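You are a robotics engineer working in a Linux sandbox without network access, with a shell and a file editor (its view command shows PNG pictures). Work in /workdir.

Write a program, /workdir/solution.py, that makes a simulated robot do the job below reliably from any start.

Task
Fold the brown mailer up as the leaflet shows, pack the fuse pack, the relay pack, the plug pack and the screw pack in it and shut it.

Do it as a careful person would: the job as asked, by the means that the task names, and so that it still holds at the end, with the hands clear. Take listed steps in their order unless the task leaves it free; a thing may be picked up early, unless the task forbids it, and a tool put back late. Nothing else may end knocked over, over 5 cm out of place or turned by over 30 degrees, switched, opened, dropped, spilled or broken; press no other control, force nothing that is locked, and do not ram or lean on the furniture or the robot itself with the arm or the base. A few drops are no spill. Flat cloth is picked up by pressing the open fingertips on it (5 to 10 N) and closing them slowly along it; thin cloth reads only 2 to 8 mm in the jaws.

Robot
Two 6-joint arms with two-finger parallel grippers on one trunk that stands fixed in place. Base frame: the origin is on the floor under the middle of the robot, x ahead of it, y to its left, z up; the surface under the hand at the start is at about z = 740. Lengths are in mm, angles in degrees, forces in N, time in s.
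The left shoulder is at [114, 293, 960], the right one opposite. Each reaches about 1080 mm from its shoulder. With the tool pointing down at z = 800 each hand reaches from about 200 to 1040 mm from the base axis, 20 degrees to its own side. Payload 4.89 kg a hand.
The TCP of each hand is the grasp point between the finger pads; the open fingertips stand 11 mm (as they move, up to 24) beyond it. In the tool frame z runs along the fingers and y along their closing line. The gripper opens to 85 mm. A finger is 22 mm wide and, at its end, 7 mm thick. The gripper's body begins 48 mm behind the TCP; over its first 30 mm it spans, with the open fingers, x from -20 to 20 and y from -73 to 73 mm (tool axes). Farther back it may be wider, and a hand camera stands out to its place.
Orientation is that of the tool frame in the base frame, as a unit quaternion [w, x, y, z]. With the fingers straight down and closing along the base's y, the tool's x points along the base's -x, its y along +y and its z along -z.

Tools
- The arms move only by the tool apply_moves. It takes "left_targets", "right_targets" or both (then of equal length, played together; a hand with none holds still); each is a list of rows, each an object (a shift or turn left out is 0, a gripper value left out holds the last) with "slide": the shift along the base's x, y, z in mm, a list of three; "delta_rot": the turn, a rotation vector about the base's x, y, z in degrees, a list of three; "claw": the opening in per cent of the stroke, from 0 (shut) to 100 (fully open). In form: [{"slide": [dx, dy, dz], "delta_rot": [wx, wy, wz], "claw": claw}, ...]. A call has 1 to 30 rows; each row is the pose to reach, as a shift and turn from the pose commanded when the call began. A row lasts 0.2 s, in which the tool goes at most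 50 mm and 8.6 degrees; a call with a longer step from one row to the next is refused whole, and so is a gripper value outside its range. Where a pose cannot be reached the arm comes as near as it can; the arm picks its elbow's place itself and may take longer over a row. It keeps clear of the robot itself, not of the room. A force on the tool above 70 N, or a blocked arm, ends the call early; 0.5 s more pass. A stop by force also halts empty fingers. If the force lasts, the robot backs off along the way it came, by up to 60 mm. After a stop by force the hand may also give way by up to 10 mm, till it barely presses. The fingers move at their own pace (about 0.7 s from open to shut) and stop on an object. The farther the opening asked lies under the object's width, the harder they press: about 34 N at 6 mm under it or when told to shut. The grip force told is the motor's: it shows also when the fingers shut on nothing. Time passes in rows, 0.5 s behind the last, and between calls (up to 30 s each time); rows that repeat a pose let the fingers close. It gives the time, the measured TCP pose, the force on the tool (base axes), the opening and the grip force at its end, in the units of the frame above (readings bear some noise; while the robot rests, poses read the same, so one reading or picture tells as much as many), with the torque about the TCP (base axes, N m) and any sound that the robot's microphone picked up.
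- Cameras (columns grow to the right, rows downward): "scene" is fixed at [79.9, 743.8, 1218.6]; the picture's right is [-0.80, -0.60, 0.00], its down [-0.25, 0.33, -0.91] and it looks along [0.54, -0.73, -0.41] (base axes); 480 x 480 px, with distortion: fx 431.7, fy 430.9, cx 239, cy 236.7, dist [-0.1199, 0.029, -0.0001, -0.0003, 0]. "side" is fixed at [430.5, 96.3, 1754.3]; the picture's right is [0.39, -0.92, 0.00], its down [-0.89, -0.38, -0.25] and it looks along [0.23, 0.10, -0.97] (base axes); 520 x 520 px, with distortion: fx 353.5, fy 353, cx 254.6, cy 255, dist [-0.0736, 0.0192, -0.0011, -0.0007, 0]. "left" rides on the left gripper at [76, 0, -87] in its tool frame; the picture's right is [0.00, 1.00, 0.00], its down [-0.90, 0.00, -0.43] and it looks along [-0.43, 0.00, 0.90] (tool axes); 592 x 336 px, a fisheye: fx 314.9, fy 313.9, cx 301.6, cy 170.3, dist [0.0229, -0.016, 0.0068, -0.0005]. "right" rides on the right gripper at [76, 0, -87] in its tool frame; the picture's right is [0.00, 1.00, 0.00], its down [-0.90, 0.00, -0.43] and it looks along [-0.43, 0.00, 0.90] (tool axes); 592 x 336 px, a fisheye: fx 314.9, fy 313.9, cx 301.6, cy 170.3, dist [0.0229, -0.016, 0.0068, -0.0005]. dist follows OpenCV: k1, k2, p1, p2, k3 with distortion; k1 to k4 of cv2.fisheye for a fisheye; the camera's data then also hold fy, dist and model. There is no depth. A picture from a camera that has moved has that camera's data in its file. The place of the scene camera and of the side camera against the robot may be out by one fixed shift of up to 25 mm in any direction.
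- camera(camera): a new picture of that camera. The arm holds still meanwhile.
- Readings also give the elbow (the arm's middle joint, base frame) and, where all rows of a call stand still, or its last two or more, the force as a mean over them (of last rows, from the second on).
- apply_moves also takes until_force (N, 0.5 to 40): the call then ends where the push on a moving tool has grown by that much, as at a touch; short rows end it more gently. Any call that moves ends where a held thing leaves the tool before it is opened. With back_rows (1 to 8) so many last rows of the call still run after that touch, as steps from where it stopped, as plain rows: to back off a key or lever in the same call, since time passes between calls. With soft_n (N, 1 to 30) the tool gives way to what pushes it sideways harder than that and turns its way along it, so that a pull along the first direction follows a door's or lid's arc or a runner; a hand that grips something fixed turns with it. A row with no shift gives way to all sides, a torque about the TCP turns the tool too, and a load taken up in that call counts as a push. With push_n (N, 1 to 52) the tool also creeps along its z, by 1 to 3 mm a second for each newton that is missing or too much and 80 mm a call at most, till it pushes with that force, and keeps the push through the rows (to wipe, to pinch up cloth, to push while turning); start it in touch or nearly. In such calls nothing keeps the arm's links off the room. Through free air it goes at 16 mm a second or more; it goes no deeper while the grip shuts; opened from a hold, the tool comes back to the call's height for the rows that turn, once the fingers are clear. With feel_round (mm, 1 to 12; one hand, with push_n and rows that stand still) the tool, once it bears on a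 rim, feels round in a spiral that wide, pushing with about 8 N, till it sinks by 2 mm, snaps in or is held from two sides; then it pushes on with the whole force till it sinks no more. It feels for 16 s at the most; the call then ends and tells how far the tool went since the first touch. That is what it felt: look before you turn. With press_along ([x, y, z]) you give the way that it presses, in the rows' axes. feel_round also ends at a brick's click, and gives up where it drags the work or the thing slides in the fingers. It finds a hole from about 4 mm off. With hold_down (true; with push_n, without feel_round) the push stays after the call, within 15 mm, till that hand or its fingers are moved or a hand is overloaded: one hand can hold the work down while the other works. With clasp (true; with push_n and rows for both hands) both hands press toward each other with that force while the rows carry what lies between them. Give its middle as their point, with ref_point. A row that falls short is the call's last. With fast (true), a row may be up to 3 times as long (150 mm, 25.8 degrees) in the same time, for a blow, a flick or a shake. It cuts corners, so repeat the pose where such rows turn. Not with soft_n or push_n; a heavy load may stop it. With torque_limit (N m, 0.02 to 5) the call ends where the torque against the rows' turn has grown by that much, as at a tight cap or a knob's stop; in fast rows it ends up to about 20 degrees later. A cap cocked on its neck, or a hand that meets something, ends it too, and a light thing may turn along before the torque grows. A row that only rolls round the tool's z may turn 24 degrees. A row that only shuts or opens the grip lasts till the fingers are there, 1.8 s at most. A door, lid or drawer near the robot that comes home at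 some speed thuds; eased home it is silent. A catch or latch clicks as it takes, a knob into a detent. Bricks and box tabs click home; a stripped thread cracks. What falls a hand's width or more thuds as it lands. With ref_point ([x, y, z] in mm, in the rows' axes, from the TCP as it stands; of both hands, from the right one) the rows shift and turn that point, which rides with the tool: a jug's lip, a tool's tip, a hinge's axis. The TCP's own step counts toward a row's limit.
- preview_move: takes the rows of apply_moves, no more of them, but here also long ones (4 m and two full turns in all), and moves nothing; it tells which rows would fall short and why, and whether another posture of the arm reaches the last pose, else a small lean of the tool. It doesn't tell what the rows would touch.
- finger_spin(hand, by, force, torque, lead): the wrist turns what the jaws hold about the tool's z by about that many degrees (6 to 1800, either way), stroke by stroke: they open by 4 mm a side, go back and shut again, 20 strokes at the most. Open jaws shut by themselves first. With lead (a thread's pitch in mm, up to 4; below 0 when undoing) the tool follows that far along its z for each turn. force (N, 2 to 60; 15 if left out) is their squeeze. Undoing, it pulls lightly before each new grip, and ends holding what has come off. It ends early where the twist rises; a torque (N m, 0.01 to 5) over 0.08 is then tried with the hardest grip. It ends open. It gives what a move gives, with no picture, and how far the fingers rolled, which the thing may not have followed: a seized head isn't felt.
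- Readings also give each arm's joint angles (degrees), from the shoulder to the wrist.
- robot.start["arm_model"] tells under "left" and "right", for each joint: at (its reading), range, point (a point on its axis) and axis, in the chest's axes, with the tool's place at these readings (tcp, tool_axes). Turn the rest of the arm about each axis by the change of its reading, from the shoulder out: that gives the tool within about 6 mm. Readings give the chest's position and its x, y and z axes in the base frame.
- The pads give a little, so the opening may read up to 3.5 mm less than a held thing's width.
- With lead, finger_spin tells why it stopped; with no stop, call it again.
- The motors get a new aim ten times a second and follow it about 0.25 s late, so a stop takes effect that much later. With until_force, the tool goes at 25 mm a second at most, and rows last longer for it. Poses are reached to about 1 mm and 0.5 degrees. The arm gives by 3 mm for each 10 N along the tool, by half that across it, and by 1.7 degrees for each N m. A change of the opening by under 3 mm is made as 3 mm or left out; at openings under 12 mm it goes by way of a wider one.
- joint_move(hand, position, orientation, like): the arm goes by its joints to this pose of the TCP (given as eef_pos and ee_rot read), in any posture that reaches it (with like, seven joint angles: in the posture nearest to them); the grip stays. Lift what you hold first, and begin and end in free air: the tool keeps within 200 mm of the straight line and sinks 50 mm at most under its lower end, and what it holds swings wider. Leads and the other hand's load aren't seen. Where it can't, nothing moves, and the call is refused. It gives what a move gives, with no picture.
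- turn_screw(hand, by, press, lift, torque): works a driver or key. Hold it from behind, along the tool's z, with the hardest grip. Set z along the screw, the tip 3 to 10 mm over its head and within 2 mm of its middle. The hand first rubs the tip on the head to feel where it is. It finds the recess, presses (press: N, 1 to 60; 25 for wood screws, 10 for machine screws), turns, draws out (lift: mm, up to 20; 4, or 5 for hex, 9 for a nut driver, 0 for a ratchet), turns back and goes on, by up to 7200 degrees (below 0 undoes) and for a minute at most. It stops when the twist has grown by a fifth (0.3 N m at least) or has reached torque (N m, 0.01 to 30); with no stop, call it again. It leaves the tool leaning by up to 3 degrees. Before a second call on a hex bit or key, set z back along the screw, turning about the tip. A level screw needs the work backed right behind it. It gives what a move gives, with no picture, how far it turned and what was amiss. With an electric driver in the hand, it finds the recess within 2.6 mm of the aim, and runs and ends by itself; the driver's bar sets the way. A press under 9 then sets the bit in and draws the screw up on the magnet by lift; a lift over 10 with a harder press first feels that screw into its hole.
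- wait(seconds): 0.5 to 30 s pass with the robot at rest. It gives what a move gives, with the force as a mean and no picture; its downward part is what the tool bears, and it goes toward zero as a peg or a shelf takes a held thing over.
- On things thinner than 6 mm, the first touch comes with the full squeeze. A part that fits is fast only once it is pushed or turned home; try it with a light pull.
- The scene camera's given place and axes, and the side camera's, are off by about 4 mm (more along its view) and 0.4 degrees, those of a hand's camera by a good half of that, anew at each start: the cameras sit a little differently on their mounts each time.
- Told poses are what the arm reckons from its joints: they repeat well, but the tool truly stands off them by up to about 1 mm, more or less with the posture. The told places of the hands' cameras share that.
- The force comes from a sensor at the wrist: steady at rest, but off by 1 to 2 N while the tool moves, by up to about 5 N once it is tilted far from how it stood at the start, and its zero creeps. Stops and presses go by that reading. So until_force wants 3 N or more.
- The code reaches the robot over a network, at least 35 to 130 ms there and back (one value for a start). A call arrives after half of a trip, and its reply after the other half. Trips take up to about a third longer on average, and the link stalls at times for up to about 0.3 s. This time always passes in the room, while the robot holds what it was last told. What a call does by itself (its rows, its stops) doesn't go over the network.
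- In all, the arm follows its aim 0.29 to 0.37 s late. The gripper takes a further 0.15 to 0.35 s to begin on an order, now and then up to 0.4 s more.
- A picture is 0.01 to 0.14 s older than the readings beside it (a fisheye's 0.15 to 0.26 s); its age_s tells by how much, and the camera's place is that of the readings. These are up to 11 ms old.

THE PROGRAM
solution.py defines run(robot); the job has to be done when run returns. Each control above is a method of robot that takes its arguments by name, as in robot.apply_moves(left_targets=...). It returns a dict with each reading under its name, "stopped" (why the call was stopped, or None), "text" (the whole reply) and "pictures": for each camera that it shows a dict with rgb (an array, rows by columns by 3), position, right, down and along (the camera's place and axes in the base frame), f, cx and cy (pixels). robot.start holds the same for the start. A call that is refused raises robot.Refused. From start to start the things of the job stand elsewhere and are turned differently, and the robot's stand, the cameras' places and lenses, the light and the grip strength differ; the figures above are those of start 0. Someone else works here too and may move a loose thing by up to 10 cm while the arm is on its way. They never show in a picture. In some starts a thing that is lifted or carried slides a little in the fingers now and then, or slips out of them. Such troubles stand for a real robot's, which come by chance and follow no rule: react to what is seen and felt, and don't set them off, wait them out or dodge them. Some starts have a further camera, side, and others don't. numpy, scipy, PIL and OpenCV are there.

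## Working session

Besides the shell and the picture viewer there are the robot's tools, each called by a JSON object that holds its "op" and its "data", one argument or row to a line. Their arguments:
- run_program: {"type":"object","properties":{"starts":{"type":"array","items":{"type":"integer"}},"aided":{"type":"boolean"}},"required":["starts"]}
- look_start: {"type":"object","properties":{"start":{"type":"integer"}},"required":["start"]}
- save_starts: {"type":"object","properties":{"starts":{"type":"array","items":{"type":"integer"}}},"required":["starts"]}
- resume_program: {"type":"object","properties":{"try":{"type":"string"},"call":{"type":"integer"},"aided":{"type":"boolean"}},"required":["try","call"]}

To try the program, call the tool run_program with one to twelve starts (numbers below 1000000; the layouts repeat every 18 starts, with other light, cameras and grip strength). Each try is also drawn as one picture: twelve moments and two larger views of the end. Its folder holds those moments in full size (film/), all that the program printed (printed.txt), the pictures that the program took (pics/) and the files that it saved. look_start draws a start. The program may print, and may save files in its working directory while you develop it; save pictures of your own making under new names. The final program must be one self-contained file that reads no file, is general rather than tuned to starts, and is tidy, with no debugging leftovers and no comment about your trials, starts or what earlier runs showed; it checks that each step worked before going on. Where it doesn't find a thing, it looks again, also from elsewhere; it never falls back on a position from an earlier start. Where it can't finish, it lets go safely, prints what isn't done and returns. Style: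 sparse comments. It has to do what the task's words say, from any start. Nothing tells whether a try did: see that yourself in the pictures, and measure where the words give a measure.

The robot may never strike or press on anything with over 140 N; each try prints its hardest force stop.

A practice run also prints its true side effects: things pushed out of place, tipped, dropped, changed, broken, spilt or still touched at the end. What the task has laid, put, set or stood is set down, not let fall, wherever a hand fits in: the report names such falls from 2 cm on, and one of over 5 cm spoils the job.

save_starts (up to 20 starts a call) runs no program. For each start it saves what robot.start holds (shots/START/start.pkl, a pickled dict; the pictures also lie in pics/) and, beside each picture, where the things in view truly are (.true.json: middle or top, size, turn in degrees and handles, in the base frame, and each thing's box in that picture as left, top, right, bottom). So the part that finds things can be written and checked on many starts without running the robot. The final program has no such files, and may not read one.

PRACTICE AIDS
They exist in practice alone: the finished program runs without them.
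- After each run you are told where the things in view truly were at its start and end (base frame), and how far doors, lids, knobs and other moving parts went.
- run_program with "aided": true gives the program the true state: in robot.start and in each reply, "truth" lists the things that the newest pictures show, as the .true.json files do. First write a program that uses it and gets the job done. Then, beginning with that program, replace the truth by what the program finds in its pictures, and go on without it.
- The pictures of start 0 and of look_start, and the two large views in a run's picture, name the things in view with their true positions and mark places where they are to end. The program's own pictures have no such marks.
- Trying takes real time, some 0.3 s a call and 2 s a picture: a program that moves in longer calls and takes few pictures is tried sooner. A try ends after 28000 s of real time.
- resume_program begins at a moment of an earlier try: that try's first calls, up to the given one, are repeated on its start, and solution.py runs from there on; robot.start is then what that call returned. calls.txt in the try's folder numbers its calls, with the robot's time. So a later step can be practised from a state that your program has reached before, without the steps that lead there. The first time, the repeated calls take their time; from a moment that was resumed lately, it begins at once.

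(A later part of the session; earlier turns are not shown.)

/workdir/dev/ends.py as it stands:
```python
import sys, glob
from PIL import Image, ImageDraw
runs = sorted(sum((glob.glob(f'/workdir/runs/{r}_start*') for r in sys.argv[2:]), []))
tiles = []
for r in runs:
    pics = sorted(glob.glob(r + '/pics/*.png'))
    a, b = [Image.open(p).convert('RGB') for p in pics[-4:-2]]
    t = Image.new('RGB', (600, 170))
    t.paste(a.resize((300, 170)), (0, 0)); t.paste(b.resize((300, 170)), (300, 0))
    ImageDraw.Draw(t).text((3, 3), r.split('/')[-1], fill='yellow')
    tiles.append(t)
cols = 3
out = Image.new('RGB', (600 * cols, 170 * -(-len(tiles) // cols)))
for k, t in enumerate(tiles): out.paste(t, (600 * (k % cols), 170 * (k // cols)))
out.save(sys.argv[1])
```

{"op": "run_program", "data": {
  "starts": [108,109,110,111,112,113,114,115,116]
}}

```text
start 108: the program ran to its end; ended at 732 s after 381 calls; force stops 0; side effects: none; picture: runs/067_start108/film.png
truly, at the start (base frame, mm): brown mailer middle [673.0, 165.0, 741.0], turned -158.0 degrees; fuse pack middle [730.0, 402.0, 748.0], turned -20.0 degrees; brown mailer inside top [675.0, 161.0, 743.0], turned -158.0 degrees; relay pack middle [647.0, 435.0, 748.0], turned 19.0 degrees; plug pack middle [577.0, -141.0, 748.0], turned -113.0 degrees; screw pack middle [529.0, -40.0, 748.0], turned 171.0 degrees; brown mailer right lid wing middle [640.0, -28.0, 741.0], turned to 0.0 degrees (shut 90.0, open 0.0); brown mailer right back ear middle [599.0, 46.0, 741.0], turned to 0.0 degrees (shut 90.0, open 0.0); brown mailer front wall middle [642.0, 242.0, 741.0], turned to 0.0 degrees (shut 90.0, open 0.0); brown mailer left front ear middle [748.0, 284.0, 741.0], turned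 to -0.0 degrees (shut 90.0, open 0.0); brown mailer right inner wall middle [499.0, 94.0, 741.0], turned to 0.0 degrees (shut 90.0, open 0.0); brown mailer right wall top middle [529.0, 106.0, 741.0], turned to 0.0 degrees (shut 90.0, open 0.0); brown mailer right outer wall middle [559.0, 118.0, 741.0], turned to -0.0 degrees (shut 90.0, open 0.0); brown mailer lid middle [736.0, 11.0, 741.0], turned to -0.0 degrees (shut 90.0, open 0.0); brown mailer tuck flap middle [765.0, -61.0, 741.0], turned to -0.0 degrees (shut 90.0, open 0.0); brown mailer right front ear middle [537.0, 198.0, 741.0], turned to -0.0 degrees (shut 90.0, open 0.0)
truly, at the end (base frame, mm): brown mailer middle [611.0, 4.0, 741.0], turned -87.0 degrees; fuse pack middle [610.0, 32.0, 751.0], turned 3.0 degrees; brown mailer inside top [615.0, 4.0, 743.0], turned -87.0 degrees; relay pack middle [611.0, 32.0, 768.0], turned 4.0 degrees; plug pack middle [613.0, -25.0, 751.0], turned -177.0 degrees; screw pack middle [612.0, -25.0, 768.0], turned -177.0 degrees; brown mailer left wall top middle [606.0, 94.0, 800.0], turned to 93.4 degrees (shut 90.0, open 0.0); brown mailer right wall top middle [615.0, -86.0, 800.0], turned to 93.1 degrees (shut 90.0, open 0.0); brown mailer left outer wall middle [606.0, 97.0, 771.0], turned to 89.5 degrees (shut 90.0, open 0.0); brown mailer left front ear middle [576.0, 92.0, 770.0], turned to 89.5 degrees (shut 90.0, open 0.0); brown mailer left lid wing middle [607.0, 85.0, 777.0], turned to 90.9 degrees (shut 90.0, open 0.0); brown mailer left inner wall middle [606.0, 90.0, 771.0], turned to 85.9 degrees (shut 90.0, open 0.0); brown mailer right front ear middle [585.0, -88.0, 770.0], turned to 89.5 degrees (shut 90.0, open 0.0); brown mailer right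 outer wall middle [616.0, -90.0, 771.0], turned to 89.5 degrees (shut 90.0, open 0.0); brown mailer left back ear middle [636.0, 95.0, 769.0], turned to 89.5 degrees (shut 90.0, open 0.0); brown mailer right lid wing middle [616.0, -78.0, 777.0], turned to 89.8 degrees (shut 90.0, open 0.0)
truly, parts that move: brown mailer right lid wing turns from 90 (shut) to 0 (open) degrees: 0 at the start, 0 to 152.3 on the way, 89.8 at the end; brown mailer right back ear turns from 90 (shut) to 0 (open) degrees: 0 at the start, -76.4 to 143.1 on the way, 89.5 at the end; brown mailer front wall turns from 90 (shut) to 0 (open) degrees: 0 at the start, 0 to 159.1 on the way, 89.3 at the end; brown mailer left front ear turns from 90 (shut) to 0 (open) degrees: -0 at the start, -72.2 to 144 on the way, 89.5 at the end; brown mailer right inner wall turns from 90 (shut) to 0 (open) degrees: 0 at the start, 0 to 108.6 on the way, 86.2 at the end; brown mailer right wall top turns from 90 (shut) to 0 (open) degrees: 0 at the start, 0 to 98.5 on the way, 93.1 at the end; brown mailer right outer wall turns from 90 (shut) to 0 (open) degrees: -0 at the start, -0 to 90.4 on the way, 89.5 at the end; brown mailer lid turns from 90 (shut) to 0 (open) degrees: -0 at the start, -2.4 to 90.9 on the way, 90.8 at the end
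The mailer is folded, packed and shut.

start 109: the program ran to its end; ended at 767 s after 403 calls; force stops 0; side effects: none; picture: runs/067_start109/film.png
truly, at the start (base frame, mm): brown mailer middle [616.0, 5.0, 741.0], turned -178.0 degrees; fuse pack middle [524.0, 243.0, 748.0], turned -22.0 degrees; brown mailer inside top [616.0, 1.0, 743.0], turned -178.0 degrees; relay pack middle [605.0, 209.0, 748.0], turned -85.0 degrees; plug pack middle [595.0, -318.0, 748.0], turned 100.0 degrees; screw pack middle [591.0, -455.0, 748.0], turned -178.0 degrees; brown mailer front wall middle [614.0, 88.0, 741.0], turned to 0.0 degrees (shut 90.0, open 0.0); brown mailer right front ear middle [500.0, 84.0, 741.0], turned to -0.0 degrees (shut 90.0, open 0.0); brown mailer left front ear middle [727.0, 90.0, 741.0], turned to -0.0 degrees (shut 90.0, open 0.0); brown mailer right outer wall middle [493.0, 1.0, 741.0], turned to -0.0 degrees (shut 90.0, open 0.0); brown mailer right wall top middle [460.0, 0.0, 741.0], turned to 0.0 degrees (shut 90.0, open 0.0); brown mailer left outer wall middle [739.0, 8.0, 741.0], turned to -0.0 degrees (shut 90.0, open 0.0); brown mailer tuck flap middle [623.0, -239.0, 741.0], turned to -0.0 degrees (shut 90.0, open 0.0); brown mailer right inner wall middle [428.0, -1.0, 741.0], turned to 0.0 degrees (shut 90.0, open 0.0); brown mailer left wall top middle [772.0, 9.0, 741.0], turned to 0.0 degrees (shut 90.0, open 0.0); brown mailer left inner wall middle [804.0, 10.0, 741.0], turned to 0.0 degrees (shut 90.0, open 0.0)
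truly, at the end (base frame, mm): brown mailer middle [591.0, 4.0, 741.0], turned -87.0 degrees; fuse pack middle [591.0, 33.0, 751.0], turned 3.0 degrees; brown mailer inside top [595.0, 5.0, 743.0], turned -87.0 degrees; relay pack middle [591.0, 33.0, 768.0], turned 3.0 degrees; plug pack middle [592.0, -24.0, 751.0], turned -178.0 degrees; screw pack middle [593.0, -25.0, 768.0], turned -177.0 degrees; brown mailer left wall top middle [586.0, 94.0, 800.0], turned to 93.5 degrees (shut 90.0, open 0.0); brown mailer right wall top middle [595.0, -86.0, 800.0], turned to 93.2 degrees (shut 90.0, open 0.0); brown mailer left outer wall middle [586.0, 98.0, 771.0], turned to 89.5 degrees (shut 90.0, open 0.0); brown mailer left front ear middle [556.0, 93.0, 770.0], turned to 89.5 degrees (shut 90.0, open 0.0); brown mailer left lid wing middle [587.0, 86.0, 778.0], turned to 91.1 degrees (shut 90.0, open 0.0); brown mailer left inner wall middle [586.0, 91.0, 771.0], turned to 85.8 degrees (shut 90.0, open 0.0); brown mailer left back ear middle [616.0, 96.0, 769.0], turned to 89.5 degrees (shut 90.0, open 0.0); brown mailer right outer wall middle [595.0, -89.0, 771.0], turned to 89.5 degrees (shut 90.0, open 0.0); brown mailer right front ear middle [564.0, -87.0, 770.0], turned to 89.5 degrees (shut 90.0, open 0.0); brown mailer right lid wing middle [595.0, -78.0, 778.0], turned to 89.7 degrees (shut 90.0, open 0.0)
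truly, parts that move: brown mailer front wall turns from 90 (shut) to 0 (open) degrees: 0 at the start, 0 to 159.2 on the way, 89.2 at the end; brown mailer right front ear turns from 90 (shut) to 0 (open) degrees: -0 at the start, -72.7 to 141.6 on the way, 89.5 at the end; brown mailer left front ear turns from 90 (shut) to 0 (open) degrees: -0 at the start, -72.7 to 141.8 on the way, 89.5 at the end; brown mailer right outer wall turns from 90 (shut) to 0 (open) degrees: -0 at the start, -0 to 90.4 on the way, 89.5 at the end; brown mailer right wall top turns from 90 (shut) to 0 (open) degrees: 0 at the start, 0 to 99.3 on the way, 93.2 at the end; brown mailer left outer wall turns from 90 (shut) to 0 (open) degrees: -0 at the start, -0 to 90.5 on the way, 89.5 at the end; brown mailer tuck flap turns from 90 (shut) to 0 (open) degrees: -0 at the start, -0 to 123 on the way, 89.9 at the end; brown mailer right inner wall turns from 90 (shut) to 0 (open) degrees: 0 at the start, 0 to 110.4 on the way, 86.1 at the end
The mailer is folded, packed and shut.

start 110: the program ran to its end; ended at 878 s after 486 calls; force stops 0; side effects: none; picture: runs/067_start110/film.png
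truly, at the start (base frame, mm): brown mailer middle [701.0, 125.0, 741.0], turned 72.0 degrees; fuse pack middle [581.0, 393.0, 748.0], turned 90.0 degrees; brown mailer inside top [697.0, 126.0, 743.0], turned 72.0 degrees; relay pack middle [884.0, 254.0, 748.0], turned -3.0 degrees; plug pack middle [648.0, -163.0, 748.0], turned 154.0 degrees; screw pack middle [786.0, -308.0, 748.0], turned 68.0 degrees; brown mailer right lid wing middle [574.0, 274.0, 741.0], turned to 0.0 degrees (shut 90.0, open 0.0); brown mailer tuck flap middle [469.0, 199.0, 741.0], turned to -0.0 degrees (shut 90.0, open 0.0); brown mailer lid middle [543.0, 175.0, 741.0], turned to -0.0 degrees (shut 90.0, open 0.0); brown mailer right back ear middle [657.0, 258.0, 741.0], turned to 0.0 degrees (shut 90.0, open 0.0); brown mailer back wall middle [621.0, 150.0, 741.0], turned to -0.0 degrees (shut 90.0, open 0.0); brown mailer left inner wall middle [644.0, -54.0, 741.0], turned to 0.0 degrees (shut 90.0, open 0.0); brown mailer right wall top middle [748.0, 273.0, 741.0], turned to 0.0 degrees (shut 90.0, open 0.0); brown mailer right outer wall middle [738.0, 242.0, 741.0], turned to -0.0 degrees (shut 90.0, open 0.0); brown mailer right inner wall middle [758.0, 304.0, 741.0], turned to 0.0 degrees (shut 90.0, open 0.0); brown mailer left wall top middle [654.0, -24.0, 741.0], turned to 0.0 degrees (shut 90.0, open 0.0)
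truly, at the end (base frame, mm): brown mailer middle [626.0, -9.0, 741.0], turned -86.0 degrees; fuse pack middle [624.0, 20.0, 751.0], turned 5.0 degrees; brown mailer inside top [630.0, -9.0, 743.0], turned -86.0 degrees; relay pack middle [625.0, 19.0, 768.0], turned 5.0 degrees; plug pack middle [630.0, -38.0, 751.0], turned -176.0 degrees; screw pack middle [630.0, -38.0, 768.0], turned 5.0 degrees; brown mailer right wall top middle [633.0, -99.0, 800.0], turned to 93.8 degrees (shut 90.0, open 0.0); brown mailer left wall top middle [620.0, 81.0, 800.0], turned to 93.3 degrees (shut 90.0, open 0.0); brown mailer right front ear middle [603.0, -101.0, 770.0], turned to 89.5 degrees (shut 90.0, open 0.0); brown mailer right outer wall middle [634.0, -102.0, 771.0], turned to 89.6 degrees (shut 90.0, open 0.0); brown mailer right lid wing middle [633.0, -90.0, 777.0], turned to 90.6 degrees (shut 90.0, open 0.0); brown mailer right inner wall middle [633.0, -95.0, 771.0], turned to 85.5 degrees (shut 90.0, open 0.0); brown mailer left outer wall middle [619.0, 84.0, 771.0], turned to 89.5 degrees (shut 90.0, open 0.0); brown mailer left front ear middle [589.0, 79.0, 770.0], turned to 89.5 degrees (shut 90.0, open 0.0); brown mailer right back ear middle [663.0, -96.0, 769.0], turned to 89.5 degrees (shut 90.0, open 0.0); brown mailer left inner wall middle [620.0, 77.0, 771.0], turned to 86.0 degrees (shut 90.0, open 0.0)
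truly, parts that move: brown mailer right lid wing turns from 90 (shut) to 0 (open) degrees: 0 at the start, 0 to 153.2 on the way, 90.6 at the end; brown mailer tuck flap turns from 90 (shut) to 0 (open) degrees: -0 at the start, -0 to 122.8 on the way, 88.8 at the end; brown mailer lid turns from 90 (shut) to 0 (open) degrees: -0 at the start, -2.7 to 90.8 on the way, 90.8 at the end; brown mailer right back ear turns from 90 (shut) to 0 (open) degrees: 0 at the start, -76.5 to 143.1 on the way, 89.5 at the end; brown mailer back wall turns from 90 (shut) to 0 (open) degrees: -0 at the start, -0 to 161.8 on the way, 91.1 at the end; brown mailer left inner wall turns from 90 (shut) to 0 (open) degrees: 0 at the start, 0 to 109.1 on the way, 86 at the end; brown mailer right wall top turns from 90 (shut) to 0 (open) degrees: 0 at the start, 0 to 99.2 on the way, 93.8 at the end; brown mailer right outer wall turns from 90 (shut) to 0 (open) degrees: -0 at the start, -0 to 90.4 on the way, 89.6 at the end
The mailer is folded, packed and shut.

start 111: the program ran to its end; ended at 749 s after 385 calls; force stops 0; side effects: none; picture: runs/067_start111/film.png
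truly, at the start (base frame, mm): brown mailer middle [625.0, -15.0, 741.0], turned -94.0 degrees; fuse pack middle [843.0, 255.0, 748.0], turned -179.0 degrees; brown mailer inside top [629.0, -15.0, 743.0], turned -94.0 degrees; relay pack middle [616.0, 426.0, 748.0], turned -138.0 degrees; plug pack middle [555.0, -277.0, 748.0], turned 125.0 degrees; screw pack middle [650.0, -330.0, 748.0], turned -116.0 degrees; brown mailer right inner wall middle [613.0, -203.0, 741.0], turned to 0.0 degrees (shut 90.0, open 0.0); brown mailer right wall top middle [615.0, -170.0, 741.0], turned to 0.0 degrees (shut 90.0, open 0.0); brown mailer right outer wall middle [617.0, -138.0, 741.0], turned to -0.0 degrees (shut 90.0, open 0.0); brown mailer left inner wall middle [637.0, 173.0, 741.0], turned to 0.0 degrees (shut 90.0, open 0.0); brown mailer right front ear middle [536.0, -123.0, 741.0], turned to -0.0 degrees (shut 90.0, open 0.0); brown mailer left wall top middle [635.0, 141.0, 741.0], turned to 0.0 degrees (shut 90.0, open 0.0); brown mailer right back ear middle [700.0, -133.0, 741.0], turned to 0.0 degrees (shut 90.0, open 0.0); brown mailer left outer wall middle [633.0, 108.0, 741.0], turned to -0.0 degrees (shut 90.0, open 0.0); brown mailer left front ear middle [550.0, 104.0, 741.0], turned to -0.0 degrees (shut 90.0, open 0.0); brown mailer left back ear middle [714.0, 93.0, 741.0], turned to 0.0 degrees (shut 90.0, open 0.0)
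truly, at the end (base frame, mm): brown mailer middle [628.0, -9.0, 741.0], turned -85.0 degrees; fuse pack middle [626.0, 20.0, 751.0], turned -175.0 degrees; brown mailer inside top [632.0, -9.0, 743.0], turned -85.0 degrees; relay pack middle [626.0, 20.0, 768.0], turned -175.0 degrees; plug pack middle [631.0, -38.0, 751.0], turned -175.0 degrees; screw pack middle [632.0, -39.0, 768.0], turned -175.0 degrees; brown mailer right wall top middle [636.0, -99.0, 800.0], turned to 93.3 degrees (shut 90.0, open 0.0); brown mailer left wall top middle [620.0, 81.0, 800.0], turned to 93.7 degrees (shut 90.0, open 0.0); brown mailer right front ear middle [606.0, -102.0, 770.0], turned to 89.5 degrees (shut 90.0, open 0.0); brown mailer right outer wall middle [637.0, -102.0, 771.0], turned to 89.5 degrees (shut 90.0, open 0.0); brown mailer right lid wing middle [636.0, -91.0, 777.0], turned to 90.6 degrees (shut 90.0, open 0.0); brown mailer right inner wall middle [636.0, -95.0, 771.0], turned to 86.0 degrees (shut 90.0, open 0.0); brown mailer left outer wall middle [620.0, 84.0, 771.0], turned to 89.5 degrees (shut 90.0, open 0.0); brown mailer left front ear middle [589.0, 78.0, 770.0], turned to 89.5 degrees (shut 90.0, open 0.0); brown mailer right back ear middle [666.0, -96.0, 769.0], turned to 89.5 degrees (shut 90.0, open 0.0); brown mailer left inner wall middle [620.0, 77.0, 771.0], turned to 85.6 degrees (shut 90.0, open 0.0)
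truly, parts that move: brown mailer right inner wall turns from 90 (shut) to 0 (open) degrees: 0 at the start, 0 to 102.1 on the way, 86 at the end; brown mailer right wall top turns from 90 (shut) to 0 (open) degrees: 0 at the start, 0 to 99.1 on the way, 93.3 at the end; brown mailer right outer wall turns from 90 (shut) to 0 (open) degrees: -0 at the start, -0 to 90.4 on the way, 89.5 at the end; brown mailer left inner wall turns from 90 (shut) to 0 (open) degrees: 0 at the start, -0.1 to 103.2 on the way, 85.6 at the end; brown mailer right front ear turns from 90 (shut) to 0 (open) degrees: -0 at the start, -71.1 to 142.6 on the way, 89.5 at the end; brown mailer left wall top turns from 90 (shut) to 0 (open) degrees: 0 at the start, -0.8 to 99.3 on the way, 93.7 at the end; brown mailer right back ear turns from 90 (shut) to 0 (open) degrees: 0 at the start, -75.6 to 145.1 on the way, 89.5 at the end; brown mailer left outer wall turns from 90 (shut) to 0 (open) degrees: -0 at the start, -0 to 90.5 on the way, 89.5 at the end
The mailer is folded, packed and shut.

start 112: the program ran to its end; ended at 758 s after 401 calls; force stops 0; side effects: none; picture: runs/067_start112/film.png
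truly, at the start (base frame, mm): brown mailer middle [662.0, 66.0, 741.0], turned -97.0 degrees; fuse pack middle [841.0, 418.0, 748.0], turned 15.0 degrees; brown mailer inside top [666.0, 66.0, 743.0], turned -97.0 degrees; relay pack middle [913.0, 208.0, 748.0], turned 177.0 degrees; plug pack middle [801.0, -347.0, 748.0], turned -170.0 degrees; screw pack middle [813.0, -182.0, 748.0], turned -115.0 degrees; brown mailer left front ear middle [595.0, 189.0, 741.0], turned to -0.0 degrees (shut 90.0, open 0.0); brown mailer left inner wall middle [686.0, 253.0, 741.0], turned to 0.0 degrees (shut 90.0, open 0.0); brown mailer left wall top middle [682.0, 221.0, 741.0], turned to 0.0 degrees (shut 90.0, open 0.0); brown mailer left outer wall middle [678.0, 188.0, 741.0], turned to -0.0 degrees (shut 90.0, open 0.0); brown mailer left back ear middle [758.0, 169.0, 741.0], turned to 0.0 degrees (shut 90.0, open 0.0); brown mailer front wall middle [580.0, 77.0, 741.0], turned to 0.0 degrees (shut 90.0, open 0.0); brown mailer right inner wall middle [638.0, -120.0, 741.0], turned to 0.0 degrees (shut 90.0, open 0.0); brown mailer back wall middle [745.0, 56.0, 741.0], turned to -0.0 degrees (shut 90.0, open 0.0); brown mailer right wall top middle [643.0, -88.0, 741.0], turned to 0.0 degrees (shut 90.0, open 0.0); brown mailer left lid wing middle [840.0, 148.0, 741.0], turned to 0.0 degrees (shut 90.0, open 0.0)
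truly, at the end (base frame, mm): brown mailer middle [621.0, 9.0, 741.0], turned -87.0 degrees; fuse pack middle [620.0, 39.0, 751.0], turned 3.0 degrees; brown mailer inside top [625.0, 9.0, 743.0], turned -87.0 degrees; relay pack middle [620.0, 39.0, 768.0], turned -177.0 degrees; plug pack middle [622.0, -19.0, 751.0], turned -178.0 degrees; screw pack middle [623.0, -20.0, 768.0], turned -178.0 degrees; brown mailer left wall top middle [616.0, 99.0, 800.0], turned to 93.1 degrees (shut 90.0, open 0.0); brown mailer left outer wall middle [616.0, 103.0, 771.0], turned to 89.5 degrees (shut 90.0, open 0.0); brown mailer left front ear middle [586.0, 98.0, 770.0], turned to 89.5 degrees (shut 90.0, open 0.0); brown mailer right wall top middle [625.0, -81.0, 800.0], turned to 93.6 degrees (shut 90.0, open 0.0); brown mailer left lid wing middle [617.0, 91.0, 778.0], turned to 90.7 degrees (shut 90.0, open 0.0); brown mailer left inner wall middle [617.0, 96.0, 771.0], turned to 86.2 degrees (shut 90.0, open 0.0); brown mailer left back ear middle [646.0, 101.0, 769.0], turned to 89.5 degrees (shut 90.0, open 0.0); brown mailer right front ear middle [594.0, -82.0, 770.0], turned to 89.5 degrees (shut 90.0, open 0.0); brown mailer right outer wall middle [625.0, -84.0, 771.0], turned to 89.5 degrees (shut 90.0, open 0.0); brown mailer right lid wing middle [625.0, -72.0, 778.0], turned to 91.4 degrees (shut 90.0, open 0.0)
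truly, parts that move: brown mailer left front ear turns from 90 (shut) to 0 (open) degrees: -0 at the start, -73.2 to 140 on the way, 89.5 at the end; brown mailer left inner wall turns from 90 (shut) to 0 (open) degrees: 0 at the start, -0.1 to 110.3 on the way, 86.2 at the end; brown mailer left wall top turns from 90 (shut) to 0 (open) degrees: 0 at the start, -0.8 to 99.2 on the way, 93.1 at the end; brown mailer left outer wall turns from 90 (shut) to 0 (open) degrees: -0 at the start, -0 to 90.5 on the way, 89.5 at the end; brown mailer left back ear turns from 90 (shut) to 0 (open) degrees: 0 at the start, -75.6 to 147.4 on the way, 89.5 at the end; brown mailer front wall turns from 90 (shut) to 0 (open) degrees: 0 at the start, 0 to 159.4 on the way, 89.2 at the end; brown mailer right inner wall turns from 90 (shut) to 0 (open) degrees: 0 at the start, 0 to 107.2 on the way, 85.7 at the end; brown mailer back wall turns from 90 (shut) to 0 (open) degrees: -0 at the start, -0 to 161.6 on the way, 91.1 at the end
The mailer is folded, packed and shut.

start 113: the program ran to its end; ended at 741 s after 381 calls; force stops 0; side effects: none; picture: runs/067_start113/film.png
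truly, at the start (base frame, mm): brown mailer middle [555.0, 29.0, 741.0], turned -102.0 degrees; fuse pack middle [754.0, 226.0, 748.0], turned 51.0 degrees; brown mailer inside top [559.0, 28.0, 743.0], turned -102.0 degrees; relay pack middle [556.0, 334.0, 748.0], turned 33.0 degrees; plug pack middle [646.0, -271.0, 748.0], turned -40.0 degrees; screw pack middle [726.0, -318.0, 748.0], turned 177.0 degrees; brown mailer left inner wall middle [595.0, 213.0, 741.0], turned to 0.0 degrees (shut 90.0, open 0.0); brown mailer left wall top middle [588.0, 181.0, 741.0], turned to 0.0 degrees (shut 90.0, open 0.0); brown mailer left outer wall middle [581.0, 149.0, 741.0], turned to -0.0 degrees (shut 90.0, open 0.0); brown mailer right inner wall middle [515.0, -155.0, 741.0], turned to 0.0 degrees (shut 90.0, open 0.0); brown mailer left front ear middle [499.0, 157.0, 741.0], turned to -0.0 degrees (shut 90.0, open 0.0); brown mailer left back ear middle [659.0, 122.0, 741.0], turned to 0.0 degrees (shut 90.0, open 0.0); brown mailer right back ear middle [611.0, -100.0, 741.0], turned to 0.0 degrees (shut 90.0, open 0.0); brown mailer right lid wing middle [695.0, -108.0, 741.0], turned to 0.0 degrees (shut 90.0, open 0.0); brown mailer right wall top middle [522.0, -124.0, 741.0], turned to 0.0 degrees (shut 90.0, open 0.0); brown mailer right outer wall middle [529.0, -91.0, 741.0], turned to -0.0 degrees (shut 90.0, open 0.0)
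truly, at the end (base frame, mm): brown mailer middle [583.0, 2.0, 741.0], turned -87.0 degrees; fuse pack middle [582.0, 30.0, 751.0], turned 3.0 degrees; brown mailer inside top [587.0, 2.0, 743.0], turned -87.0 degrees; relay pack middle [583.0, 30.0, 768.0], turned 3.0 degrees; plug pack middle [584.0, -26.0, 751.0], turned 3.0 degrees; screw pack middle [584.0, -26.0, 768.0], turned -177.0 degrees; brown mailer left wall top middle [578.0, 92.0, 800.0], turned to 93.2 degrees (shut 90.0, open 0.0); brown mailer right wall top middle [587.0, -88.0, 800.0], turned to 93.7 degrees (shut 90.0, open 0.0); brown mailer left outer wall middle [578.0, 96.0, 771.0], turned to 89.5 degrees (shut 90.0, open 0.0); brown mailer left front ear middle [547.0, 91.0, 770.0], turned to 89.5 degrees (shut 90.0, open 0.0); brown mailer left lid wing middle [579.0, 84.0, 778.0], turned to 90.8 degrees (shut 90.0, open 0.0); brown mailer left inner wall middle [578.0, 88.0, 771.0], turned to 86.1 degrees (shut 90.0, open 0.0); brown mailer right outer wall middle [587.0, -91.0, 771.0], turned to 89.5 degrees (shut 90.0, open 0.0); brown mailer left back ear middle [608.0, 94.0, 769.0], turned to 89.5 degrees (shut 90.0, open 0.0); brown mailer right front ear middle [557.0, -89.0, 770.0], turned to 89.5 degrees (shut 90.0, open 0.0); brown mailer right lid wing middle [587.0, -79.0, 778.0], turned to 90.9 degrees (shut 90.0, open 0.0)
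truly, parts that move: brown mailer left inner wall turns from 90 (shut) to 0 (open) degrees: 0 at the start, -0.2 to 110.8 on the way, 86.1 at the end; brown mailer left wall top turns from 90 (shut) to 0 (open) degrees: 0 at the start, -0.8 to 99.2 on the way, 93.2 at the end; brown mailer left outer wall turns from 90 (shut) to 0 (open) degrees: -0 at the start, -0 to 90.5 on the way, 89.5 at the end; brown mailer right inner wall turns from 90 (shut) to 0 (open) degrees: 0 at the start, 0 to 107.7 on the way, 85.6 at the end; brown mailer left front ear turns from 90 (shut) to 0 (open) degrees: -0 at the start, -72.4 to 145 on the way, 89.5 at the end; brown mailer left back ear turns from 90 (shut) to 0 (open) degrees: 0 at the start, -75.8 to 147.1 on the way, 89.5 at the end; brown mailer right back ear turns from 90 (shut) to 0 (open) degrees: 0 at the start, -75.8 to 145.6 on the way, 89.5 at the end; brown mailer right lid wing turns from 90 (shut) to 0 (open) degrees: 0 at the start, 0 to 154.1 on the way, 90.9 at the end
The mailer is folded, packed and shut.

start 114: the program ran to its end; ended at 819 s after 429 calls; force stops 0; side effects: none; picture: runs/067_start114/film.png
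truly, at the start (base frame, mm): brown mailer middle [784.0, -13.0, 741.0], turned 58.0 degrees; fuse pack middle [624.0, 381.0, 748.0], turned 34.0 degrees; brown mailer inside top [780.0, -11.0, 743.0], turned 58.0 degrees; relay pack middle [823.0, 240.0, 748.0], turned 78.0 degrees; plug pack middle [652.0, -387.0, 748.0], turned -59.0 degrees; screw pack middle [713.0, -273.0, 748.0], turned 105.0 degrees; brown mailer left inner wall middle [685.0, -173.0, 741.0], turned to 0.0 degrees (shut 90.0, open 0.0); brown mailer left wall top middle [702.0, -146.0, 741.0], turned to 0.0 degrees (shut 90.0, open 0.0); brown mailer left outer wall middle [719.0, -118.0, 741.0], turned to -0.0 degrees (shut 90.0, open 0.0); brown mailer tuck flap middle [576.0, 115.0, 741.0], turned to -0.0 degrees (shut 90.0, open 0.0); brown mailer left front ear middle [794.0, -153.0, 741.0], turned to -0.0 degrees (shut 90.0, open 0.0); brown mailer left back ear middle [654.0, -67.0, 741.0], turned to 0.0 degrees (shut 90.0, open 0.0); brown mailer right lid wing middle [696.0, 162.0, 741.0], turned to 0.0 degrees (shut 90.0, open 0.0); brown mailer lid middle [643.0, 74.0, 741.0], turned to -0.0 degrees (shut 90.0, open 0.0); brown mailer left lid wing middle [588.0, -14.0, 741.0], turned to 0.0 degrees (shut 90.0, open 0.0); brown mailer right back ear middle [773.0, 127.0, 741.0], turned to 0.0 degrees (shut 90.0, open 0.0)
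truly, at the end (base frame, mm): brown mailer middle [613.0, -15.0, 741.0], turned -86.0 degrees; brown mailer inside top [617.0, -15.0, 743.0], turned -86.0 degrees; relay pack middle [613.0, 13.0, 768.0], turned 3.0 degrees; plug pack middle [616.0, -44.0, 751.0], turned 4.0 degrees; screw pack middle [616.0, -43.0, 768.0], turned -177.0 degrees; brown mailer right wall top middle [619.0, -105.0, 800.0], turned to 93.1 degrees (shut 90.0, open 0.0); brown mailer right front ear middle [588.0, -107.0, 770.0], turned to 89.5 degrees (shut 90.0, open 0.0); brown mailer right outer wall middle [619.0, -109.0, 771.0], turned to 89.5 degrees (shut 90.0, open 0.0); brown mailer right lid wing middle [619.0, -97.0, 777.0], turned to 89.7 degrees (shut 90.0, open 0.0); brown mailer right inner wall middle [619.0, -101.0, 771.0], turned to 86.2 degrees (shut 90.0, open 0.0); brown mailer left wall top middle [608.0, 75.0, 800.0], turned to 93.3 degrees (shut 90.0, open 0.0); brown mailer right back ear middle [649.0, -103.0, 769.0], turned to 89.5 degrees (shut 90.0, open 0.0); brown mailer left outer wall middle [607.0, 78.0, 771.0], turned to 89.5 degrees (shut 90.0, open 0.0); brown mailer left front ear middle [577.0, 73.0, 770.0], turned to 89.5 degrees (shut 90.0, open 0.0); brown mailer left lid wing middle [609.0, 66.0, 777.0], turned to 90.4 degrees (shut 90.0, open 0.0); brown mailer left inner wall middle [608.0, 71.0, 771.0], turned to 86.0 degrees (shut 90.0, open 0.0)
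truly, parts that move: brown mailer left inner wall turns from 90 (shut) to 0 (open) degrees: 0 at the start, -0.1 to 101.7 on the way, 86 at the end; brown mailer left wall top turns from 90 (shut) to 0 (open) degrees: 0 at the start, -0.8 to 99.2 on the way, 93.3 at the end; brown mailer left outer wall turns from 90 (shut) to 0 (open) degrees: -0 at the start, -0 to 90.5 on the way, 89.5 at the end; brown mailer tuck flap turns from 90 (shut) to 0 (open) degrees: -0 at the start, -0.1 to 120.5 on the way, 89.1 at the end; brown mailer left front ear turns from 90 (shut) to 0 (open) degrees: -0 at the start, -72 to 141.6 on the way, 89.5 at the end; brown mailer left back ear turns from 90 (shut) to 0 (open) degrees: 0 at the start, -75.6 to 146.6 on the way, 89.5 at the end; brown mailer right lid wing turns from 90 (shut) to 0 (open) degrees: 0 at the start, 0 to 152.1 on the way, 89.7 at the end; brown mailer lid turns from 90 (shut) to 0 (open) degrees: -0 at the start, -2.5 to 90.5 on the way, 90.5 at the end
The mailer is folded, packed and shut.

start 115: the program ran to its end; ended at 777 s after 403 calls; force stops 0; side effects: none; picture: runs/067_start115/film.png
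truly, at the start (base frame, mm): brown mailer middle [672.0, -105.0, 741.0], turned -101.0 degrees; fuse pack middle [725.0, 246.0, 748.0], turned 56.0 degrees; brown mailer inside top [676.0, -106.0, 743.0], turned -101.0 degrees; relay pack middle [617.0, 216.0, 748.0], turned -22.0 degrees; plug pack middle [683.0, -497.0, 748.0], turned -88.0 degrees; screw pack middle [924.0, -302.0, 748.0], turned -106.0 degrees; brown mailer right inner wall middle [635.0, -289.0, 741.0], turned to 0.0 degrees (shut 90.0, open 0.0); brown mailer right wall top middle [641.0, -258.0, 741.0], turned to 0.0 degrees (shut 90.0, open 0.0); brown mailer right outer wall middle [648.0, -226.0, 741.0], turned to -0.0 degrees (shut 90.0, open 0.0); brown mailer right front ear middle [569.0, -200.0, 741.0], turned to -0.0 degrees (shut 90.0, open 0.0); brown mailer left front ear middle [614.0, 23.0, 741.0], turned to -0.0 degrees (shut 90.0, open 0.0); brown mailer right back ear middle [730.0, -233.0, 741.0], turned to 0.0 degrees (shut 90.0, open 0.0); brown mailer left inner wall middle [709.0, 79.0, 741.0], turned to 0.0 degrees (shut 90.0, open 0.0); brown mailer left wall top middle [703.0, 48.0, 741.0], turned to 0.0 degrees (shut 90.0, open 0.0); brown mailer left outer wall middle [696.0, 15.0, 741.0], turned to -0.0 degrees (shut 90.0, open 0.0); brown mailer right lid wing middle [814.0, -240.0, 741.0], turned to 0.0 degrees (shut 90.0, open 0.0)
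truly, at the end (base frame, mm): brown mailer middle [622.0, 3.0, 741.0], turned -87.0 degrees; fuse pack middle [619.0, 31.0, 751.0], turned 3.0 degrees; brown mailer inside top [626.0, 3.0, 743.0], turned -87.0 degrees; relay pack middle [620.0, 31.0, 768.0], turned 3.0 degrees; plug pack middle [623.0, -25.0, 751.0], turned 3.0 degrees; screw pack middle [624.0, -25.0, 768.0], turned -177.0 degrees; brown mailer left wall top middle [617.0, 93.0, 800.0], turned to 93.7 degrees (shut 90.0, open 0.0); brown mailer right wall top middle [628.0, -87.0, 800.0], turned to 93.2 degrees (shut 90.0, open 0.0); brown mailer left outer wall middle [617.0, 96.0, 771.0], turned to 89.5 degrees (shut 90.0, open 0.0); brown mailer left front ear middle [586.0, 91.0, 770.0], turned to 89.5 degrees (shut 90.0, open 0.0); brown mailer right front ear middle [597.0, -89.0, 770.0], turned to 89.5 degrees (shut 90.0, open 0.0); brown mailer left lid wing middle [618.0, 85.0, 778.0], turned to 90.2 degrees (shut 90.0, open 0.0); brown mailer left inner wall middle [617.0, 89.0, 771.0], turned to 85.5 degrees (shut 90.0, open 0.0); brown mailer right outer wall middle [628.0, -91.0, 771.0], turned to 89.5 degrees (shut 90.0, open 0.0); brown mailer left back ear middle [647.0, 94.0, 769.0], turned to 89.5 degrees (shut 90.0, open 0.0); brown mailer right lid wing middle [628.0, -79.0, 778.0], turned to 88.9 degrees (shut 90.0, open 0.0)
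truly, parts that move: brown mailer right inner wall turns from 90 (shut) to 0 (open) degrees: 0 at the start, 0 to 108.6 on the way, 86.1 at the end; brown mailer right wall top turns from 90 (shut) to 0 (open) degrees: 0 at the start, 0 to 99.2 on the way, 93.2 at the end; brown mailer right outer wall turns from 90 (shut) to 0 (open) degrees: -0 at the start, -0 to 90.4 on the way, 89.5 at the end; brown mailer right front ear turns from 90 (shut) to 0 (open) degrees: -0 at the start, -74 to 145.3 on the way, 89.5 at the end; brown mailer left front ear turns from 90 (shut) to 0 (open) degrees: -0 at the start, -74 to 144.9 on the way, 89.5 at the end; brown mailer right back ear turns from 90 (shut) to 0 (open) degrees: 0 at the start, -76.2 to 142 on the way, 89.5 at the end; brown mailer left inner wall turns from 90 (shut) to 0 (open) degrees: 0 at the start, 0 to 110.1 on the way, 85.5 at the end; brown mailer left wall top turns from 90 (shut) to 0 (open) degrees: 0 at the start, -0.8 to 99.4 on the way, 93.7 at the end
The mailer is folded, packed and shut.

start 116: the program ran to its end; ended at 786 s after 400 calls; force stops 0; side effects: none; picture: runs/067_start116/film.png
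truly, at the start (base frame, mm): brown mailer middle [721.0, -82.0, 741.0], turned -112.0 degrees; fuse pack middle [921.0, 130.0, 748.0], turned 10.0 degrees; brown mailer inside top [725.0, -83.0, 743.0], turned -112.0 degrees; relay pack middle [594.0, 290.0, 748.0], turned 127.0 degrees; plug pack middle [743.0, -308.0, 748.0], turned 120.0 degrees; screw pack middle [684.0, -434.0, 748.0], turned 5.0 degrees; brown mailer left front ear middle [687.0, 54.0, 741.0], turned to -0.0 degrees (shut 90.0, open 0.0); brown mailer left inner wall middle [791.0, 93.0, 741.0], turned to 0.0 degrees (shut 90.0, open 0.0); brown mailer left wall top middle [779.0, 63.0, 741.0], turned to 0.0 degrees (shut 90.0, open 0.0); brown mailer left outer wall middle [767.0, 33.0, 741.0], turned to -0.0 degrees (shut 90.0, open 0.0); brown mailer front wall middle [644.0, -51.0, 741.0], turned to 0.0 degrees (shut 90.0, open 0.0); brown mailer right inner wall middle [652.0, -257.0, 741.0], turned to 0.0 degrees (shut 90.0, open 0.0); brown mailer right wall top middle [664.0, -227.0, 741.0], turned to 0.0 degrees (shut 90.0, open 0.0); brown mailer right front ear middle [603.0, -157.0, 741.0], turned to -0.0 degrees (shut 90.0, open 0.0); brown mailer right outer wall middle [676.0, -196.0, 741.0], turned to -0.0 degrees (shut 90.0, open 0.0); brown mailer left back ear middle [839.0, -6.0, 741.0], turned to 0.0 degrees (shut 90.0, open 0.0)
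truly, at the end (base frame, mm): brown mailer middle [633.0, 9.0, 741.0], turned -89.0 degrees; fuse pack middle [633.0, 39.0, 751.0], turned 1.0 degrees; brown mailer inside top [637.0, 9.0, 743.0], turned -89.0 degrees; relay pack middle [634.0, 38.0, 768.0], turned -179.0 degrees; plug pack middle [635.0, -19.0, 751.0], turned -179.0 degrees; screw pack middle [635.0, -20.0, 768.0], turned 1.0 degrees; brown mailer left wall top middle [632.0, 99.0, 800.0], turned to 93.8 degrees (shut 90.0, open 0.0); brown mailer left front ear middle [601.0, 99.0, 770.0], turned to 89.5 degrees (shut 90.0, open 0.0); brown mailer right wall top middle [635.0, -81.0, 800.0], turned to 93.3 degrees (shut 90.0, open 0.0); brown mailer left outer wall middle [632.0, 103.0, 771.0], turned to 89.5 degrees (shut 90.0, open 0.0); brown mailer left lid wing middle [632.0, 91.0, 778.0], turned to 90.5 degrees (shut 90.0, open 0.0); brown mailer left inner wall middle [632.0, 96.0, 771.0], turned to 85.5 degrees (shut 90.0, open 0.0); brown mailer left back ear middle [662.0, 100.0, 769.0], turned to 89.5 degrees (shut 90.0, open 0.0); brown mailer right front ear middle [604.0, -81.0, 770.0], turned to 89.5 degrees (shut 90.0, open 0.0); brown mailer right outer wall middle [635.0, -84.0, 771.0], turned to 89.5 degrees (shut 90.0, open 0.0); brown mailer right lid wing middle [635.0, -73.0, 778.0], turned to 90.0 degrees (shut 90.0, open 0.0)
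truly, parts that move: brown mailer left front ear turns from 90 (shut) to 0 (open) degrees: -0 at the start, -73.1 to 145.1 on the way, 89.5 at the end; brown mailer left inner wall turns from 90 (shut) to 0 (open) degrees: 0 at the start, 0 to 100.1 on the way, 85.5 at the end; brown mailer left wall top turns from 90 (shut) to 0 (open) degrees: 0 at the start, -0.8 to 99.3 on the way, 93.8 at the end; brown mailer left outer wall turns from 90 (shut) to 0 (open) degrees: -0 at the start, -0.1 to 90.5 on the way, 89.5 at the end; brown mailer front wall turns from 90 (shut) to 0 (open) degrees: 0 at the start, 0 to 159.4 on the way, 89.2 at the end; brown mailer right inner wall turns from 90 (shut) to 0 (open) degrees: 0 at the start, 0 to 110.1 on the way, 86 at the end; brown mailer right wall top turns from 90 (shut) to 0 (open) degrees: 0 at the start, 0 to 99.3 on the way, 93.3 at the end; brown mailer right front ear turns from 90 (shut) to 0 (open) degrees: -0 at the start, -73.1 to 142.7 on the way, 89.5 at the end
The mailer is folded, packed and shut.
```

```bash
cd /workdir && cp solution.py dev/solution_067.py && python3 dev/ends.py dev/a.png 067 && ls runs/067_start114 runs/067_start114/film
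```

```text
runs/067_start114:
calls.txt
film
film.png
pics
printed.txt
solution.py

runs/067_start114/film:
00_0s.png
01_36s.png
02_58s.png
03_97s.png
04_139s.png
05_185s.png
06_269s.png
07_343s.png
08_474s.png
09_649s.png
10_723s.png
11_819s.png
```

View /workdir/dev/a.png

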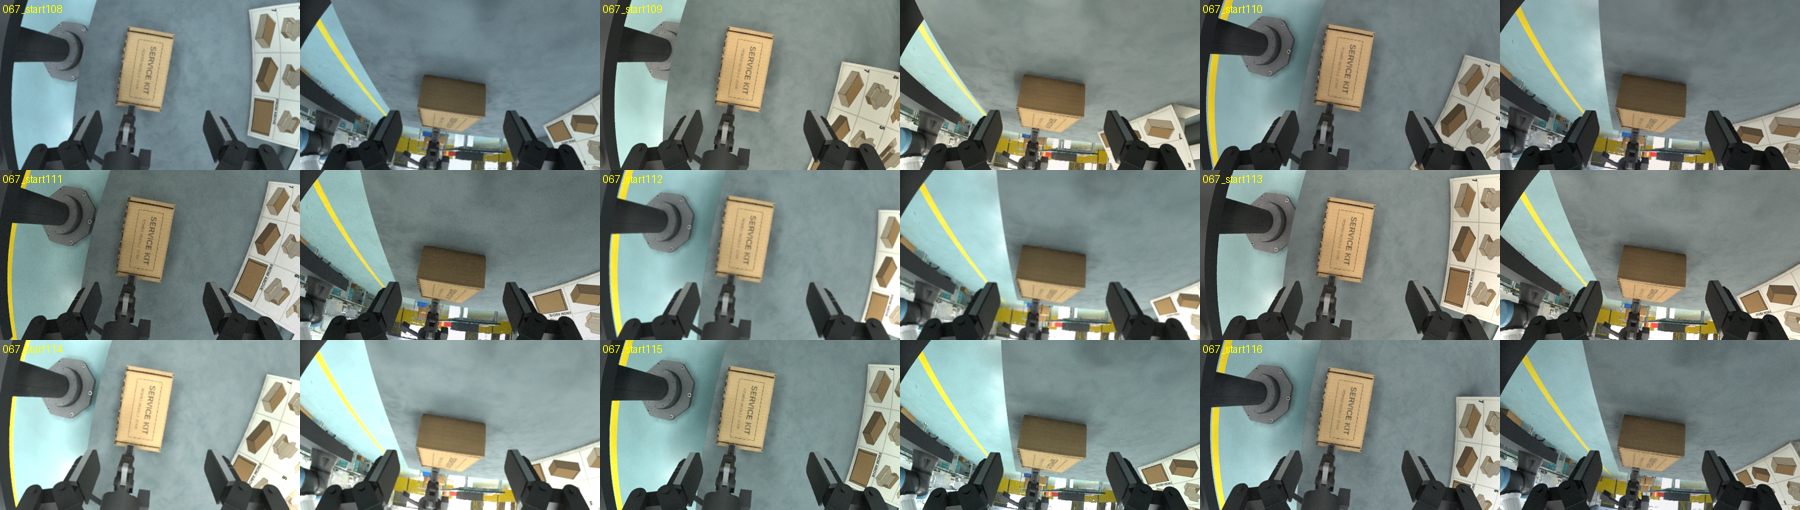

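View /workdir/runs/067_start114/film.png

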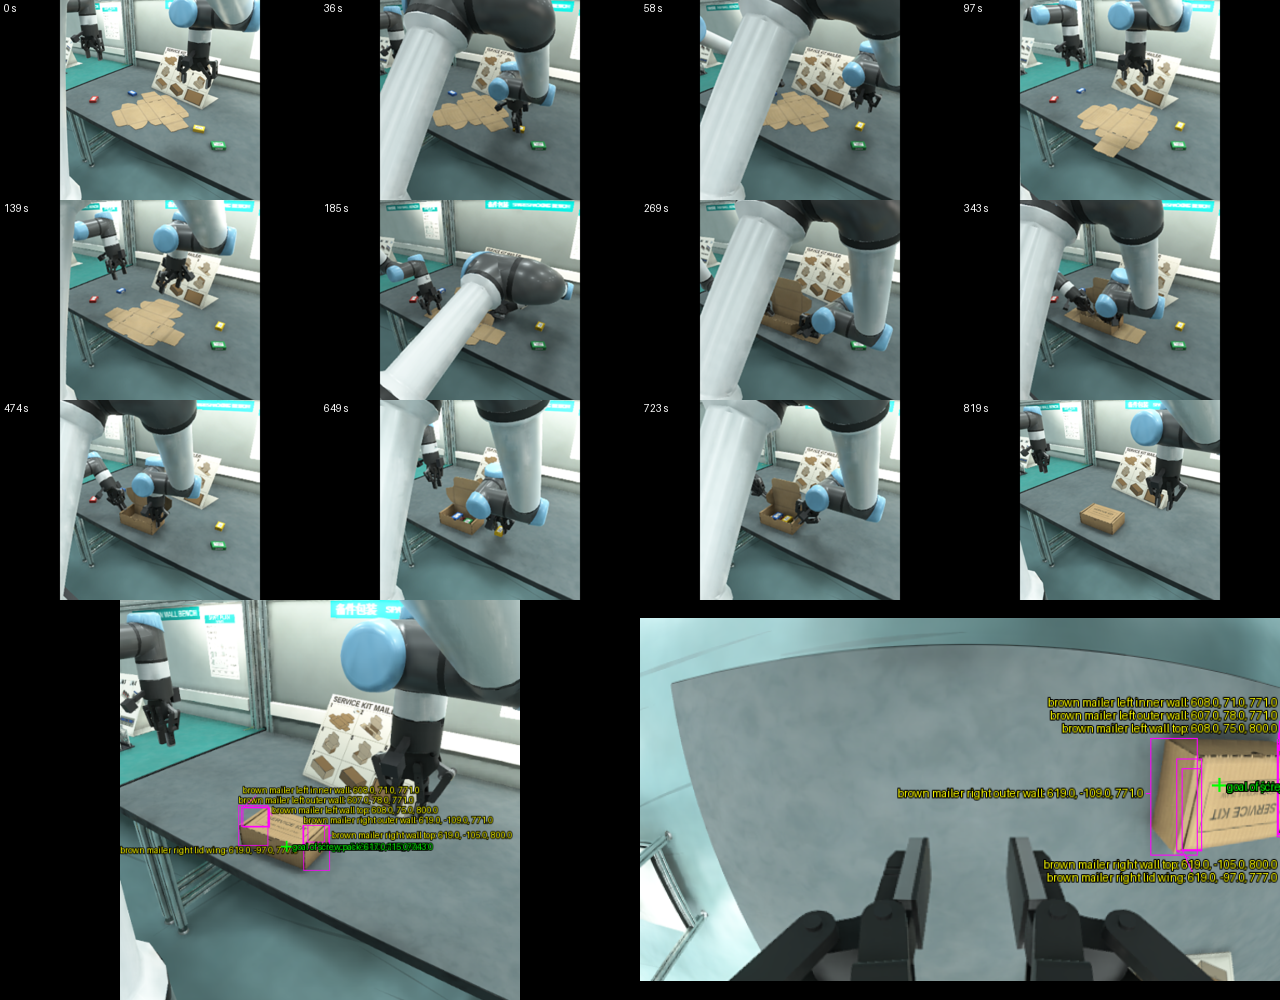

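```bash
cd /workdir && python3 - <<'EOF'
import glob
from PIL import Image, ImageDraw
ps = sorted(glob.glob('runs/067_start114/pics/*.png'))
print(len(ps))
sel = ps[-40:-10]
W,H=296,168
im = Image.new('RGB',(W*6,H*5))
for i,p in enumerate(sel):
    t=Image.open(p).resize((W,H)); ImageDraw.Draw(t).text((2,2),p.split('/')[-1],fill='yellow'); im.paste(t,((i%6)*W,(i//6)*H))
im.save('dev/b.png')
EOF
```

```text
82
```

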